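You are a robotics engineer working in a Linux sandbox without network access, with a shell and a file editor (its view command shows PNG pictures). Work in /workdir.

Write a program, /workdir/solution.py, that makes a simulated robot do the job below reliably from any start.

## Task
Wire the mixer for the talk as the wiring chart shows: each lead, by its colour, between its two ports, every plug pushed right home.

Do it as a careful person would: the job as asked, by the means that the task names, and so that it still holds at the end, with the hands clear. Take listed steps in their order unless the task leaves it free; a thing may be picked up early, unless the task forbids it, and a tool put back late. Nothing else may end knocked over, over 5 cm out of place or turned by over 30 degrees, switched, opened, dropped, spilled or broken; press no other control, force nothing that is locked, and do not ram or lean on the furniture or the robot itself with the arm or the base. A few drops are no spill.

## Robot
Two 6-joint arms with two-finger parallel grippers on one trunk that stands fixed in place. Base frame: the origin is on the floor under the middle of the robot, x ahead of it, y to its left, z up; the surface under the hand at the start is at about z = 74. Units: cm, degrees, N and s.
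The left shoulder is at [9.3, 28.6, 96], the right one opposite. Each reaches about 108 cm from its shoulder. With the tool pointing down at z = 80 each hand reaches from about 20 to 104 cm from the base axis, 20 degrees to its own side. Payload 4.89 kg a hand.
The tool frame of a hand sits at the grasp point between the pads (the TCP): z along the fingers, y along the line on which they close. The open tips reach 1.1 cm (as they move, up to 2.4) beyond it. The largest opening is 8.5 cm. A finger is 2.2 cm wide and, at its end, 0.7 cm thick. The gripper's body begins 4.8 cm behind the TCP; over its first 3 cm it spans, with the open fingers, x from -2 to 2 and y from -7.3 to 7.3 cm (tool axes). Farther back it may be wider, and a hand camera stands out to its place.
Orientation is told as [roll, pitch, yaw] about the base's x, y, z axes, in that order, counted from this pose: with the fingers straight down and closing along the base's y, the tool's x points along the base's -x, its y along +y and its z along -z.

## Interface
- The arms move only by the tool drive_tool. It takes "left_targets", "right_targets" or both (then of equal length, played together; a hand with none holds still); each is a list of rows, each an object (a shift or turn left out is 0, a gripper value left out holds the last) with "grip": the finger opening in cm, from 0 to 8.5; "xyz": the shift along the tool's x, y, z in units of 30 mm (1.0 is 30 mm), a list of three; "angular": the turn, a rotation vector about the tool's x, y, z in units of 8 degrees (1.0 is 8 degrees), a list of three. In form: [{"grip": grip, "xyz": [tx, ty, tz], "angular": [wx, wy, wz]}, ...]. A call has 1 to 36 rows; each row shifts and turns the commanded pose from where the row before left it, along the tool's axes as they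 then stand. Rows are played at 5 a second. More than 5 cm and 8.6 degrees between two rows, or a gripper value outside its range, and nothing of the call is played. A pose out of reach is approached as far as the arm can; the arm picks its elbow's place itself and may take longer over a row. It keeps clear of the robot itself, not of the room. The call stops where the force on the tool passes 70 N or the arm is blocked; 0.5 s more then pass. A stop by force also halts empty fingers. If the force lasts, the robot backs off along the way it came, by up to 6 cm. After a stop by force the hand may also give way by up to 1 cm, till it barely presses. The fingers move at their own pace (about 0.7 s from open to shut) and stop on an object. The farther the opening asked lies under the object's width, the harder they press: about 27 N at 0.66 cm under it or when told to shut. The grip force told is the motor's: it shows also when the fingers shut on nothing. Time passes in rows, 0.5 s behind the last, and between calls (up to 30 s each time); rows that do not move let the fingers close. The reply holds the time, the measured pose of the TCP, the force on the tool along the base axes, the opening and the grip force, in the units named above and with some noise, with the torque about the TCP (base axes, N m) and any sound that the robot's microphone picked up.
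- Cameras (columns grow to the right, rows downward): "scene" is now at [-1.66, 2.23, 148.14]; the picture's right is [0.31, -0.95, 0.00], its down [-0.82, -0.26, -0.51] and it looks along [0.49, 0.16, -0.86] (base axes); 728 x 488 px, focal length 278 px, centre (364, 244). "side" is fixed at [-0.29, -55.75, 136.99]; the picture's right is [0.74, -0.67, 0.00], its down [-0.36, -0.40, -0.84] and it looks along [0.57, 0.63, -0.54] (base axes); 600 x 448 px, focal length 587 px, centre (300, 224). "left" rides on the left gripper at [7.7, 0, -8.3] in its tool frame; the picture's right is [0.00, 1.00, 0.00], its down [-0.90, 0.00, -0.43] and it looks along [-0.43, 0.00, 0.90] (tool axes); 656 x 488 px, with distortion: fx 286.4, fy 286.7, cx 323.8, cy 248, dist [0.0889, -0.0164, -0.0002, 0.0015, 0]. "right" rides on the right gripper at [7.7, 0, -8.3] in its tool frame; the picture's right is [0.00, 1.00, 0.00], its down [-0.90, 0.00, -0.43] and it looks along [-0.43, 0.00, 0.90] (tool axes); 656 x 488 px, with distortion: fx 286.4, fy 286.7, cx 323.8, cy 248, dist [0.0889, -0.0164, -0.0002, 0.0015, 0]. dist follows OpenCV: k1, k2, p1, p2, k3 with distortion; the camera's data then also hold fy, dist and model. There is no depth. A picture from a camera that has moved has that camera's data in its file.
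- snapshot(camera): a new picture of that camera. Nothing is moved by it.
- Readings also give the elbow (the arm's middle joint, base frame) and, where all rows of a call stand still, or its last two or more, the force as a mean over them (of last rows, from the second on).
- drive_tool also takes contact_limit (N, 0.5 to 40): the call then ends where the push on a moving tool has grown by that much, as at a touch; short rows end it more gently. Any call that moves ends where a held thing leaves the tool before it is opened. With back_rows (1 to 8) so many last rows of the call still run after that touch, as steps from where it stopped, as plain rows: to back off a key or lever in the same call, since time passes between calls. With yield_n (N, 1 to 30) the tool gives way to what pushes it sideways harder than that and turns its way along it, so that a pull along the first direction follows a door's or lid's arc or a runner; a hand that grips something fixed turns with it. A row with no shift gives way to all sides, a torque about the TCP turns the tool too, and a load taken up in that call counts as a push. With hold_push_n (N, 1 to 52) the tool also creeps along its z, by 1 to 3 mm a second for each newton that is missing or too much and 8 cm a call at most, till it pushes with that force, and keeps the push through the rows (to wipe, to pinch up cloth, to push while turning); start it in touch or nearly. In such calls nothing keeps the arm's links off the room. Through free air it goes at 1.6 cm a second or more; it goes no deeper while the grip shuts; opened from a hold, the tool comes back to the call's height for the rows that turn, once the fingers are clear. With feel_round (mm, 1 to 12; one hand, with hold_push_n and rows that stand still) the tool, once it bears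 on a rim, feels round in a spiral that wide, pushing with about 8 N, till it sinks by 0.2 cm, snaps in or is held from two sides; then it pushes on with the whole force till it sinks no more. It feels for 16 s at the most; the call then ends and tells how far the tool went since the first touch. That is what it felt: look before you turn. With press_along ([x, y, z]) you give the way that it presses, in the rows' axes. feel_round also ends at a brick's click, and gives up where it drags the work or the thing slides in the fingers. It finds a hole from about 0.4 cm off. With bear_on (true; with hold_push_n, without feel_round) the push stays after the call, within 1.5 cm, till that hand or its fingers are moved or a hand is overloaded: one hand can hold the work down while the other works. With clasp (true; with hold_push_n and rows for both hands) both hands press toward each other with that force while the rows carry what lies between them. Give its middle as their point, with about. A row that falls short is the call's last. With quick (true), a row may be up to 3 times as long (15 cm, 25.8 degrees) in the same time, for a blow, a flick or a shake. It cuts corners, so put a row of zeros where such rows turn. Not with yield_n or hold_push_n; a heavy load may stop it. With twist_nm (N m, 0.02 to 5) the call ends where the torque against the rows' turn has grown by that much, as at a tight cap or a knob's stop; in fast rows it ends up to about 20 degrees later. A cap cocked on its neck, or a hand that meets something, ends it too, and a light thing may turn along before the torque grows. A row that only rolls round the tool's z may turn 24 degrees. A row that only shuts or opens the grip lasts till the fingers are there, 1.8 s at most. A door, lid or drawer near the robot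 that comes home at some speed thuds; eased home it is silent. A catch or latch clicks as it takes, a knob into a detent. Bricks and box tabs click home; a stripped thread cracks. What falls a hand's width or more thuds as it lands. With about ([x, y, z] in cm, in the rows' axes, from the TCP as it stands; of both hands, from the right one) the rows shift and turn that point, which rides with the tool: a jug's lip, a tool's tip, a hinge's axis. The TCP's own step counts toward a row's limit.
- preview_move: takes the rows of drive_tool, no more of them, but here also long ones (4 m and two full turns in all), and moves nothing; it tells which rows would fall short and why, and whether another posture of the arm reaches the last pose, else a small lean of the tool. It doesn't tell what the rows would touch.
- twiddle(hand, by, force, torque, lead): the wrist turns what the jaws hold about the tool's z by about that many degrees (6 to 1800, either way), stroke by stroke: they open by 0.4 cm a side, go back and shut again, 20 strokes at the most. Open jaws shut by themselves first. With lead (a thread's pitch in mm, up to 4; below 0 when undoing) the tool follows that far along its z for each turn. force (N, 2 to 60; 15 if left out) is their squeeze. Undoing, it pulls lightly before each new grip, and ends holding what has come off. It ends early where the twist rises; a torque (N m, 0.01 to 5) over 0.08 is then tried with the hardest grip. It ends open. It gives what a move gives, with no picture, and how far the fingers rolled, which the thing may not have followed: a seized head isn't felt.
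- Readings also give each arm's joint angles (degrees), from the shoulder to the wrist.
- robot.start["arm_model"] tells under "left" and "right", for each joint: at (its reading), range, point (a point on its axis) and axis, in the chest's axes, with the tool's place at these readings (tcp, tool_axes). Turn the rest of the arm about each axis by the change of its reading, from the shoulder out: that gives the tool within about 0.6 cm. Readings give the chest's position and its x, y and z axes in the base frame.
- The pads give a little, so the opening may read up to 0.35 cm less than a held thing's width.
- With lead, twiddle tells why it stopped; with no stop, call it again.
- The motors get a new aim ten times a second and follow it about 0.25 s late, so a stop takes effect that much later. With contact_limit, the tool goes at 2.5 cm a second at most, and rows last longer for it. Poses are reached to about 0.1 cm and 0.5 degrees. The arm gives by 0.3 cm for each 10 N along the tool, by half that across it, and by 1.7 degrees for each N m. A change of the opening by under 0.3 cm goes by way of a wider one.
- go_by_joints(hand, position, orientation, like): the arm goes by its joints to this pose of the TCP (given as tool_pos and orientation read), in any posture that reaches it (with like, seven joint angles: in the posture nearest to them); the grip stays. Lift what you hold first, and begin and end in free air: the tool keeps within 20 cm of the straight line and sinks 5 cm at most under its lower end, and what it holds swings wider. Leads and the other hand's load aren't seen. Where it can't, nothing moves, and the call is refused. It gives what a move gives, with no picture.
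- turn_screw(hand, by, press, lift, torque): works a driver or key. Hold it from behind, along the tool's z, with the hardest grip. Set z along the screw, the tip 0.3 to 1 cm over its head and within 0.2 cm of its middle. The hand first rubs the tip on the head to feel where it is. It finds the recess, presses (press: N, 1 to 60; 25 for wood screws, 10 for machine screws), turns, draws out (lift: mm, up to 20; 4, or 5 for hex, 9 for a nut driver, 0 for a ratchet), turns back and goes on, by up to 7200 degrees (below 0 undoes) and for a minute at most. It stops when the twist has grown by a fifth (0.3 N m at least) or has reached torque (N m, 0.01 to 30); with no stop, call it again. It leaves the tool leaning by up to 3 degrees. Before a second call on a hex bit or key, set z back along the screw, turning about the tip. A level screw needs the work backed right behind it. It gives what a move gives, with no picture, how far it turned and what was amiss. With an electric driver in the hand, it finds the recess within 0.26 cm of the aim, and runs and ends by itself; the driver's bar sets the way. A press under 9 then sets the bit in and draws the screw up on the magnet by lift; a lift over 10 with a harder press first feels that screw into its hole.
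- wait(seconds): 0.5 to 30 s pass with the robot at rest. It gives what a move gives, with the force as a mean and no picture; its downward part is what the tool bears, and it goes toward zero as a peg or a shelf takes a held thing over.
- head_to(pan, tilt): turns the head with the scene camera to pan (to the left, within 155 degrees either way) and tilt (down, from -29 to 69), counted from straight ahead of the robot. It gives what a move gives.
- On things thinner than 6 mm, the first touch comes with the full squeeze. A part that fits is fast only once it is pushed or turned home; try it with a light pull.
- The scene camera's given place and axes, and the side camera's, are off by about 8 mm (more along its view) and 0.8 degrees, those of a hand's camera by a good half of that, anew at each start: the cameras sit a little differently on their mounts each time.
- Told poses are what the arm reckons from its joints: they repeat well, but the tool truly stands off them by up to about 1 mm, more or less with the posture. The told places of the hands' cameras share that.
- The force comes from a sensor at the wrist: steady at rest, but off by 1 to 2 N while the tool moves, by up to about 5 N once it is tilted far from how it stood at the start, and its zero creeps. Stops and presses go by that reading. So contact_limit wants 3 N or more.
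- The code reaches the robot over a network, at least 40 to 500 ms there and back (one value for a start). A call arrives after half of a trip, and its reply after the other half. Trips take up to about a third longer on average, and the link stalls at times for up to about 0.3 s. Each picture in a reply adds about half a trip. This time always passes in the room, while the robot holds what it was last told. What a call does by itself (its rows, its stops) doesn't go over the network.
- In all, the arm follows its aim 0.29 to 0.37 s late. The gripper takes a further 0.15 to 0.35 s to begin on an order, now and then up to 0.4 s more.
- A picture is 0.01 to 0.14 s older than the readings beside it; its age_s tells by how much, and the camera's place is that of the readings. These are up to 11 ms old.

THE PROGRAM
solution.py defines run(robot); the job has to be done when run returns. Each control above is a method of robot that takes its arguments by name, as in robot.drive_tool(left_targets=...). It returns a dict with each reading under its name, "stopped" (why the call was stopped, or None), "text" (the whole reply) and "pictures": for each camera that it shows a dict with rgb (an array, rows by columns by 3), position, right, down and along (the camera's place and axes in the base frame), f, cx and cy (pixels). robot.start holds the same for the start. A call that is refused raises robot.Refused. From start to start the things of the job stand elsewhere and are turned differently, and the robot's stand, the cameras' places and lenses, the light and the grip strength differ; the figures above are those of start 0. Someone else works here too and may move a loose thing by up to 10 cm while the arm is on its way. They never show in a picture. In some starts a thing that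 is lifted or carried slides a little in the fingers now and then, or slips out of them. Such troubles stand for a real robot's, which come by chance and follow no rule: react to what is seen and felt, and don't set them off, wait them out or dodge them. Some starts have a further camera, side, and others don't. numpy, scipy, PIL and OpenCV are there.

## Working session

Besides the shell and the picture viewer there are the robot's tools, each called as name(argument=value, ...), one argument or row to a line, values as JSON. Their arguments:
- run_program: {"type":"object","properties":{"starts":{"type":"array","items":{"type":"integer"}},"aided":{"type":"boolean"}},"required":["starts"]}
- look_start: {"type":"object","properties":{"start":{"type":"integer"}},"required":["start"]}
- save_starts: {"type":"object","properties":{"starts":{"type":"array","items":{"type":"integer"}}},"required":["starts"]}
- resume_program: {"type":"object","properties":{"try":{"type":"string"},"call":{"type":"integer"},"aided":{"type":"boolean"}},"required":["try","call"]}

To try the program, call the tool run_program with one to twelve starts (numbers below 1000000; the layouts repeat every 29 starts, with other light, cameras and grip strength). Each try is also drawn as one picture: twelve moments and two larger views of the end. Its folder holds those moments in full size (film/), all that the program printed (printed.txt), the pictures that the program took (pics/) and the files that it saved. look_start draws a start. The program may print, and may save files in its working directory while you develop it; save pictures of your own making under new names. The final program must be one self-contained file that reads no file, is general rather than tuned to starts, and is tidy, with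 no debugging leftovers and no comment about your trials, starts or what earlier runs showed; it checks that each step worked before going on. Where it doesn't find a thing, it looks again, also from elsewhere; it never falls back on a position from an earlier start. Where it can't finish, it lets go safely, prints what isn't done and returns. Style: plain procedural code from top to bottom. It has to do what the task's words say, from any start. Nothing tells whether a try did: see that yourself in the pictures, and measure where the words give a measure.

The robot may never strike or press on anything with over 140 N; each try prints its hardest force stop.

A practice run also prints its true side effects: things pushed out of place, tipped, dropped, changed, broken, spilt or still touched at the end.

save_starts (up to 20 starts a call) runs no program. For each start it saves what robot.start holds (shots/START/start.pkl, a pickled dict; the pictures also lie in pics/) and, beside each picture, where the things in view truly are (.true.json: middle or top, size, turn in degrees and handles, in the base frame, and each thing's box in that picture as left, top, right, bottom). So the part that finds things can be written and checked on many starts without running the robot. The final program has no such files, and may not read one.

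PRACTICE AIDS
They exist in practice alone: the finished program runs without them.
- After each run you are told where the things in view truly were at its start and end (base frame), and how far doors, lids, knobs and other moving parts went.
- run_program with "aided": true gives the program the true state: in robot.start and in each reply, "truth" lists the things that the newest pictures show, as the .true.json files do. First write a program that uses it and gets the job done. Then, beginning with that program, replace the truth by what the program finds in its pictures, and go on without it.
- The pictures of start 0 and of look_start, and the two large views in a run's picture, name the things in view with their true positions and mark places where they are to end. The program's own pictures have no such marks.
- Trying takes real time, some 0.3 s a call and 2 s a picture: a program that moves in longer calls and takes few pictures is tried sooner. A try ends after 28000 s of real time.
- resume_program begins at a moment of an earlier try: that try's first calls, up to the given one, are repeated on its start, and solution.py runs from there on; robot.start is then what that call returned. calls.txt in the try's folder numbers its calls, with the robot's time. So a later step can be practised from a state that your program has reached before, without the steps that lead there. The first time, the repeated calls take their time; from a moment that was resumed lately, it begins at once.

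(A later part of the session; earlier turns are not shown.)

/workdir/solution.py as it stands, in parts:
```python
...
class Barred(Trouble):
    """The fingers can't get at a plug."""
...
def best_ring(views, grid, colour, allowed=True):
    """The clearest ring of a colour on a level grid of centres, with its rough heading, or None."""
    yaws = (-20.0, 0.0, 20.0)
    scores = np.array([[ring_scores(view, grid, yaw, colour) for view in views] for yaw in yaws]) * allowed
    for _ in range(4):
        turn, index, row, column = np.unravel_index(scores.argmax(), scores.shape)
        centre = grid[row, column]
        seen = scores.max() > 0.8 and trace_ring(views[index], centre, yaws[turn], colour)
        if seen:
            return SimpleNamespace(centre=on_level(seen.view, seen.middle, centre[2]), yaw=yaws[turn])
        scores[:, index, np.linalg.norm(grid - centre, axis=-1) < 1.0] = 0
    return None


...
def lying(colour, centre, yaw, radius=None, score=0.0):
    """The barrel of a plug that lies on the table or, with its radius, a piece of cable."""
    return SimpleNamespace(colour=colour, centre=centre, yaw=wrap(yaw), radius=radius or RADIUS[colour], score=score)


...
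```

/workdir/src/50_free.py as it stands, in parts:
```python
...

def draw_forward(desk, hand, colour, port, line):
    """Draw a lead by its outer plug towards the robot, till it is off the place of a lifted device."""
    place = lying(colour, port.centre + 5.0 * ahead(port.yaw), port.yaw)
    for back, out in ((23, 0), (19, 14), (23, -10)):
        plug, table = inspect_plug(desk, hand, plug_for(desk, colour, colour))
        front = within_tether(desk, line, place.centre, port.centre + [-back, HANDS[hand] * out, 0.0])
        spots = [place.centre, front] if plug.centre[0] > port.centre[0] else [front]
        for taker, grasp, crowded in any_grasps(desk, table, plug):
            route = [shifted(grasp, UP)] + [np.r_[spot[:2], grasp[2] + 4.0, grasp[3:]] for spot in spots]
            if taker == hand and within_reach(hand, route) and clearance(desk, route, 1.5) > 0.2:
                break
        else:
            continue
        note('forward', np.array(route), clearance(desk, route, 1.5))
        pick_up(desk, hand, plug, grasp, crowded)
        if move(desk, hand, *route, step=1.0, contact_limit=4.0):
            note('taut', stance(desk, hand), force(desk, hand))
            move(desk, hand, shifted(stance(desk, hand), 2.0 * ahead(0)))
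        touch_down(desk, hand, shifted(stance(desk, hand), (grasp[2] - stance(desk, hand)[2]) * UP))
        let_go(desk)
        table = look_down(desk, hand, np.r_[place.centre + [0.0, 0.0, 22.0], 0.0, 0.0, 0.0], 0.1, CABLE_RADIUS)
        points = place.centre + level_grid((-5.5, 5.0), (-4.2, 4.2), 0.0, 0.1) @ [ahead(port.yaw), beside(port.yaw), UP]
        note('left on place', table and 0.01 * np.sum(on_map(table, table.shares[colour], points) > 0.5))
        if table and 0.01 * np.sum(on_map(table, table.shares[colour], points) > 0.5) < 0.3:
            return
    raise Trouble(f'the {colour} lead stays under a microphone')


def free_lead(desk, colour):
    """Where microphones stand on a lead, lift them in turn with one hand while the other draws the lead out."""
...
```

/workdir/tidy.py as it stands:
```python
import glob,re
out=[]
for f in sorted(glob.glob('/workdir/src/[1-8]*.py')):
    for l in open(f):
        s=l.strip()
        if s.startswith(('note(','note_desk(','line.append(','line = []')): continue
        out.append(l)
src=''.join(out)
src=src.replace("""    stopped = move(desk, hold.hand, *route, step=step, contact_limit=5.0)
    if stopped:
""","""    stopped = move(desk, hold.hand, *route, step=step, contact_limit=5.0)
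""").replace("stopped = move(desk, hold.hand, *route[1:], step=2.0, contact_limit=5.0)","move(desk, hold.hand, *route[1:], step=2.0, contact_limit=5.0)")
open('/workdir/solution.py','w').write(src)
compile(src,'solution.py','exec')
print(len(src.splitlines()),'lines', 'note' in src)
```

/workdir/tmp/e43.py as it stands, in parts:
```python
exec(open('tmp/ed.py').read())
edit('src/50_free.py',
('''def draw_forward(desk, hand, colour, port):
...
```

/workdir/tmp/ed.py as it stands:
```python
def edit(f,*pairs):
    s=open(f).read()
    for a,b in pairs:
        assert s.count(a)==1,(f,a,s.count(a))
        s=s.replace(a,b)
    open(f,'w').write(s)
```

View /workdir/tmp/b.png

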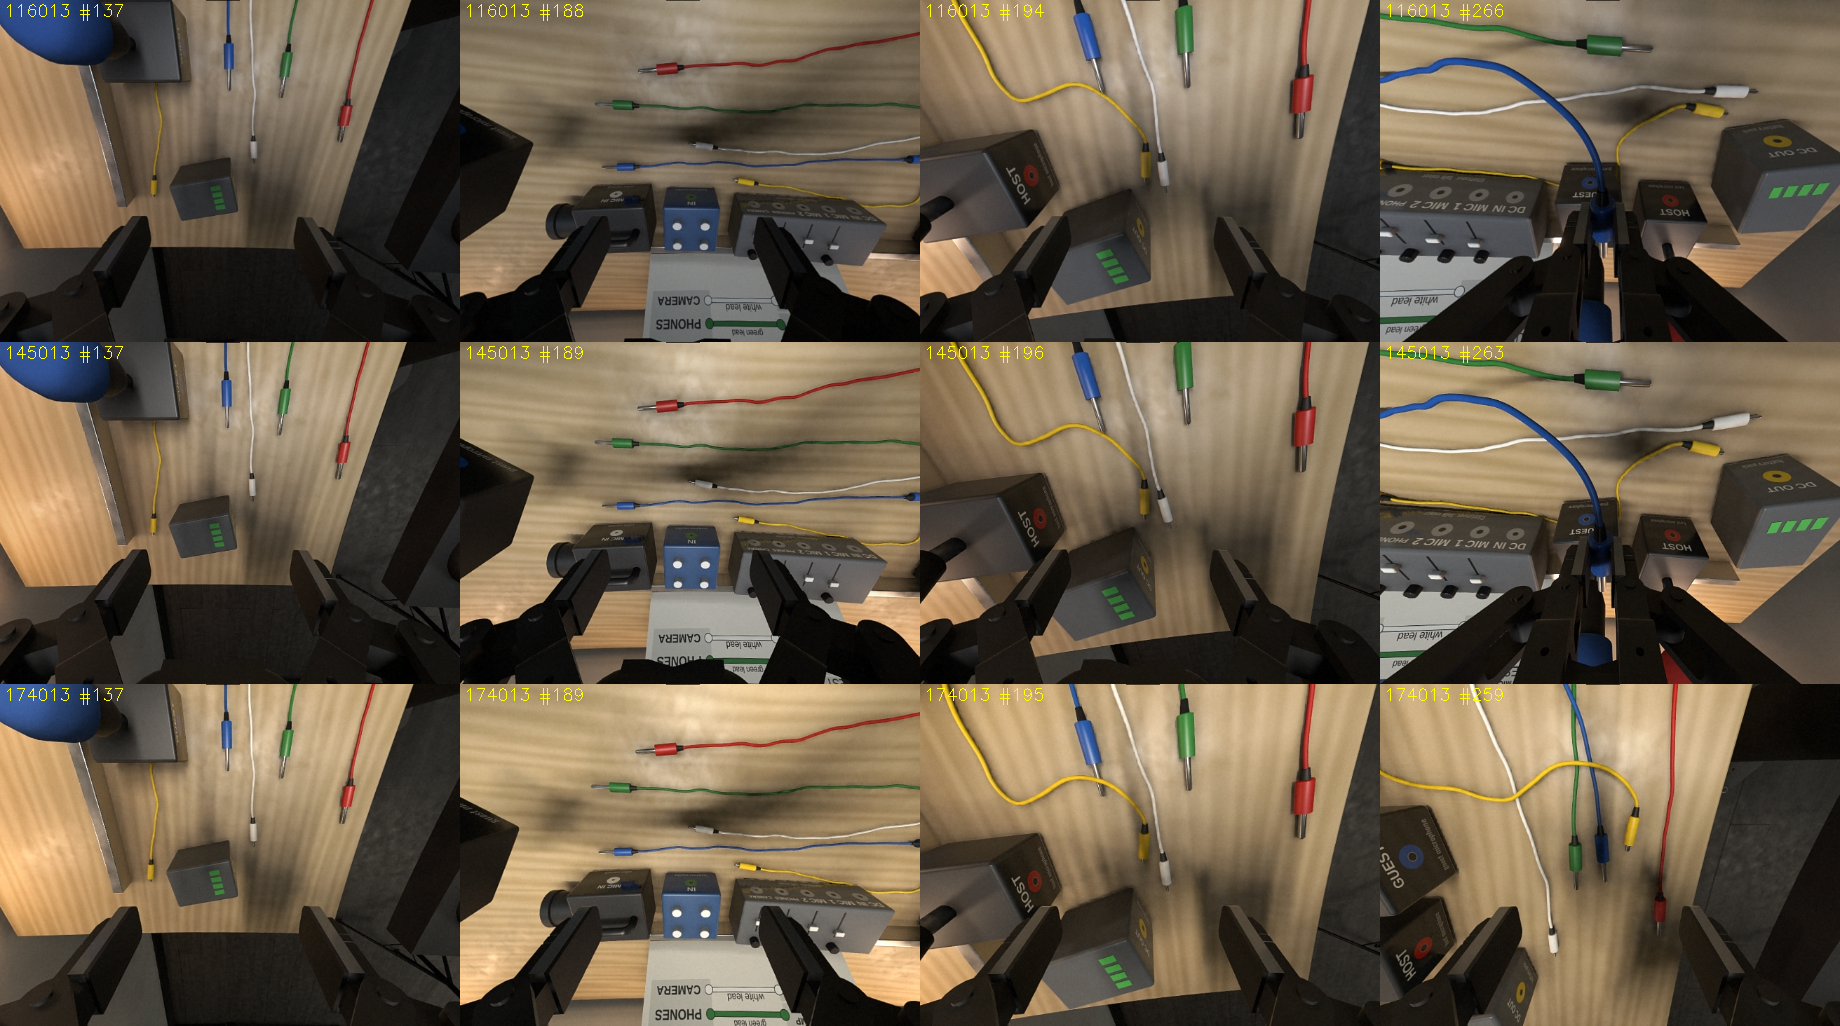

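View /workdir/tmp/a.png

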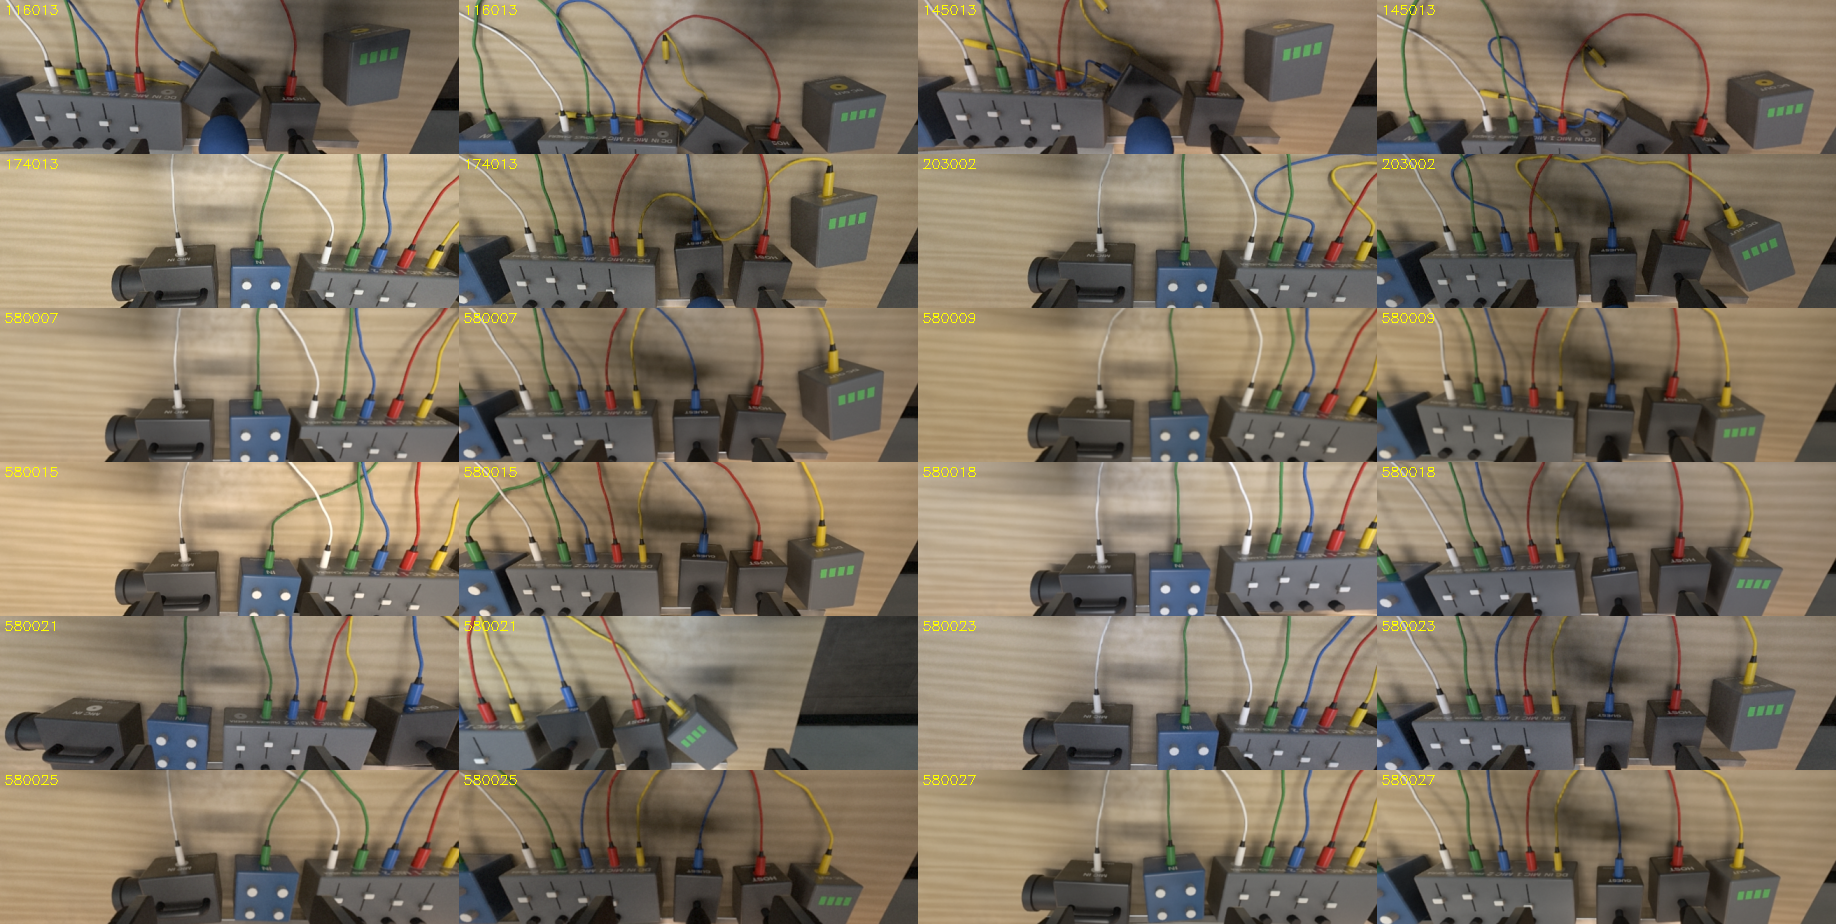

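```bash
cd /workdir; cat > tmp/e44.py <<'EOF'
exec(open('tmp/ed.py').read())
edit('src/50_free.py',
('''            try:
                draw_forward(desk, hand, colour, port, line)
            except (Trouble, desk.robot.Refused) as trouble:
                print(f'{colour} lead: {trouble}')
                empty_hand(desk, colour, True)
''','''            for _ in range(4):
                try:
                    draw_forward(desk, hand, colour, port, line)
                    break
                except (Trouble, desk.robot.Refused) as trouble:
                    print(f'{colour} lead: {trouble}')
                    empty_hand(desk, colour, True)
'''))
EOF
python3 tmp/e44.py && python3 tidy.py; diff tmp/solution_v043.py solution.py
grep -n "def empty_hand" -A24 solution.py; grep -n "def let_go" -A18 solution.py
timeout 30 python3 - <<'EOF'
exec(open('solution.py').read())
P=lambda x,y,yaw: SimpleNamespace(centre=np.array([x,y,78.3]),yaw=yaw)
for fails in (0,1,99):
    log=[]; left=[fails]
    desk=SimpleNamespace(robot=SimpleNamespace(Refused=KeyError),seated=set(),ports={'mixer':P(60.33,-1.8,-3.3),'yellow':P(50.83,36.89,12),'red':P(61.07,27.94,-.5),'blue':P(58.18,16.94,2)})
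    search_plugs=lambda d,c:[lying(c,np.array([56.9,-11.6,74.6]),0),lying(c,np.array([66.8,40,74.6]),0)]
    lift_microphone=lambda d,h,n:log.append('lift '+n)
    put_microphone_back=lambda d,n,p,r:log.append('back '+n)
    empty_hand=lambda *a:log.append('empty')
    def draw_forward(*a):
        log.append('draw'); left[0]-=1
        if left[0]>=0: raise Barred('x')
    print=lambda *a:None; free_lead(desk,'yellow'); del print; print(fails,log)
EOF
```

```text
1554 lines False
1389,1393c1389,1395
<             try:
<                 draw_forward(desk, hand, colour, port, line)
<             except (Trouble, desk.robot.Refused) as trouble:
<                 print(f'{colour} lead: {trouble}')
<                 empty_hand(desk, colour, True)
---
>             for _ in range(4):
>                 try:
>                     draw_forward(desk, hand, colour, port, line)
>                     break
>                 except (Trouble, desk.robot.Refused) as trouble:
>                     print(f'{colour} lead: {trouble}')
>                     empty_hand(desk, colour, True)
1074:def empty_hand(desk, device, caught):
1075-    """After a step that failed: lay down what the working hand holds, where it lay before if it is caught, and lift the hand."""
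1076-    hold, desk.maps = desk.hold, {}
1077-    if hold and held(desk, hold):
1078-        here = stance(desk, hold.hand)
1079-        below = lying(hold.colour, np.r_[here[0] - 4, here[1], desk.table], here[3] - hold.turn)
1080-        spot = None if caught else free_spot(desk, table_map(desk, look(desk, hold.hand), 0.12), below, hold, device)
1081-        try:
1082-            return lay_down(desk, hold, spot or hold.plug)
1083-        except Trouble:
1084-            here = stance(desk, hold.hand)
1085-            touch_down(desk, hold.hand, shifted(here, (desk.table + FINGERTIP - here[2]) * UP))
1086-    if desk.hand and stance(desk, desk.hand)[2] < desk.table + 18:
1087-        let_go(desk)
1088-    desk.hold = None
1089-
1090-
1091-# ---------------------------------------------------------------- plugging in
1092-
1093-def arc_points(hand_at, centre, axis, along, radius, angles):
1094-    """Points on the upper side of a circle round a held plug's axis, in the base frame."""
1095-    axes = tool_axes(*hand_at[3:])
1096-    side = np.array([0.0, 1.0, 0.0])
1097-    ring = np.outer(np.cos(angles), np.cross(axis, side)) + np.outer(np.sin(angles), side)
1098-    return hand_at[:3] + (centre[..., None, :] + along * axis + radius * ring) @ axes.T
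952:def let_go(desk):
953-    """Open the working hand and lift it clear."""
954-    hand = desk.hand
955-    move(desk, hand, shifted(stance(desk, hand), 0.1 * UP))
956-    set_grip(desk, hand, min(max(desk.reading[hand + '_gripper_width'] + 1.0, 2.2), WIDE))
957-    desk.hold = None
958-    lift_clear(desk)
959-
960-
961-def free_spot(desk, table, plug, hold, device, far=0.0):
962-    """A place and heading about that far from a plug where it would lie clean, and from where a hand could plug it in."""
963-    spots = [(abs(np.hypot(x, y) - far) + abs(turn) / 12 + 0.5 * max(-x, 0), x, y, turn)
964-             for x, y, turn in product(np.arange(-12, 12.1, 1.5), np.arange(-15, 15.1, 1.5), (0, 25, -25, 60, -60, 100, -100))]
965-    anchors = [socket(desk, *end)[0] - 6 * ahead(0) for end in desk.seated if end[0] == plug.colour]
966-    best = (np.inf, None)
967-    for cost, x, y, turn in sorted(spots):
968-        if cost > best[0]:
969-            break
970-        spot = lying(plug.colour, plug.centre + x * ahead(plug.yaw) + y * beside(plug.yaw), plug.yaw + turn)
0 ['lift red', 'draw', 'back red', 'lift blue', 'draw', 'back blue']
1 ['lift red', 'draw', 'empty', 'draw', 'back red', 'lift blue', 'draw', 'back blue']
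99 ['lift red', 'draw', 'empty', 'draw', 'empty', 'draw', 'empty', 'draw', 'empty', 'back red', 'lift blue', 'draw', 'empty', 'draw', 'empty', 'draw', 'empty', 'draw', 'empty', 'back blue']
```

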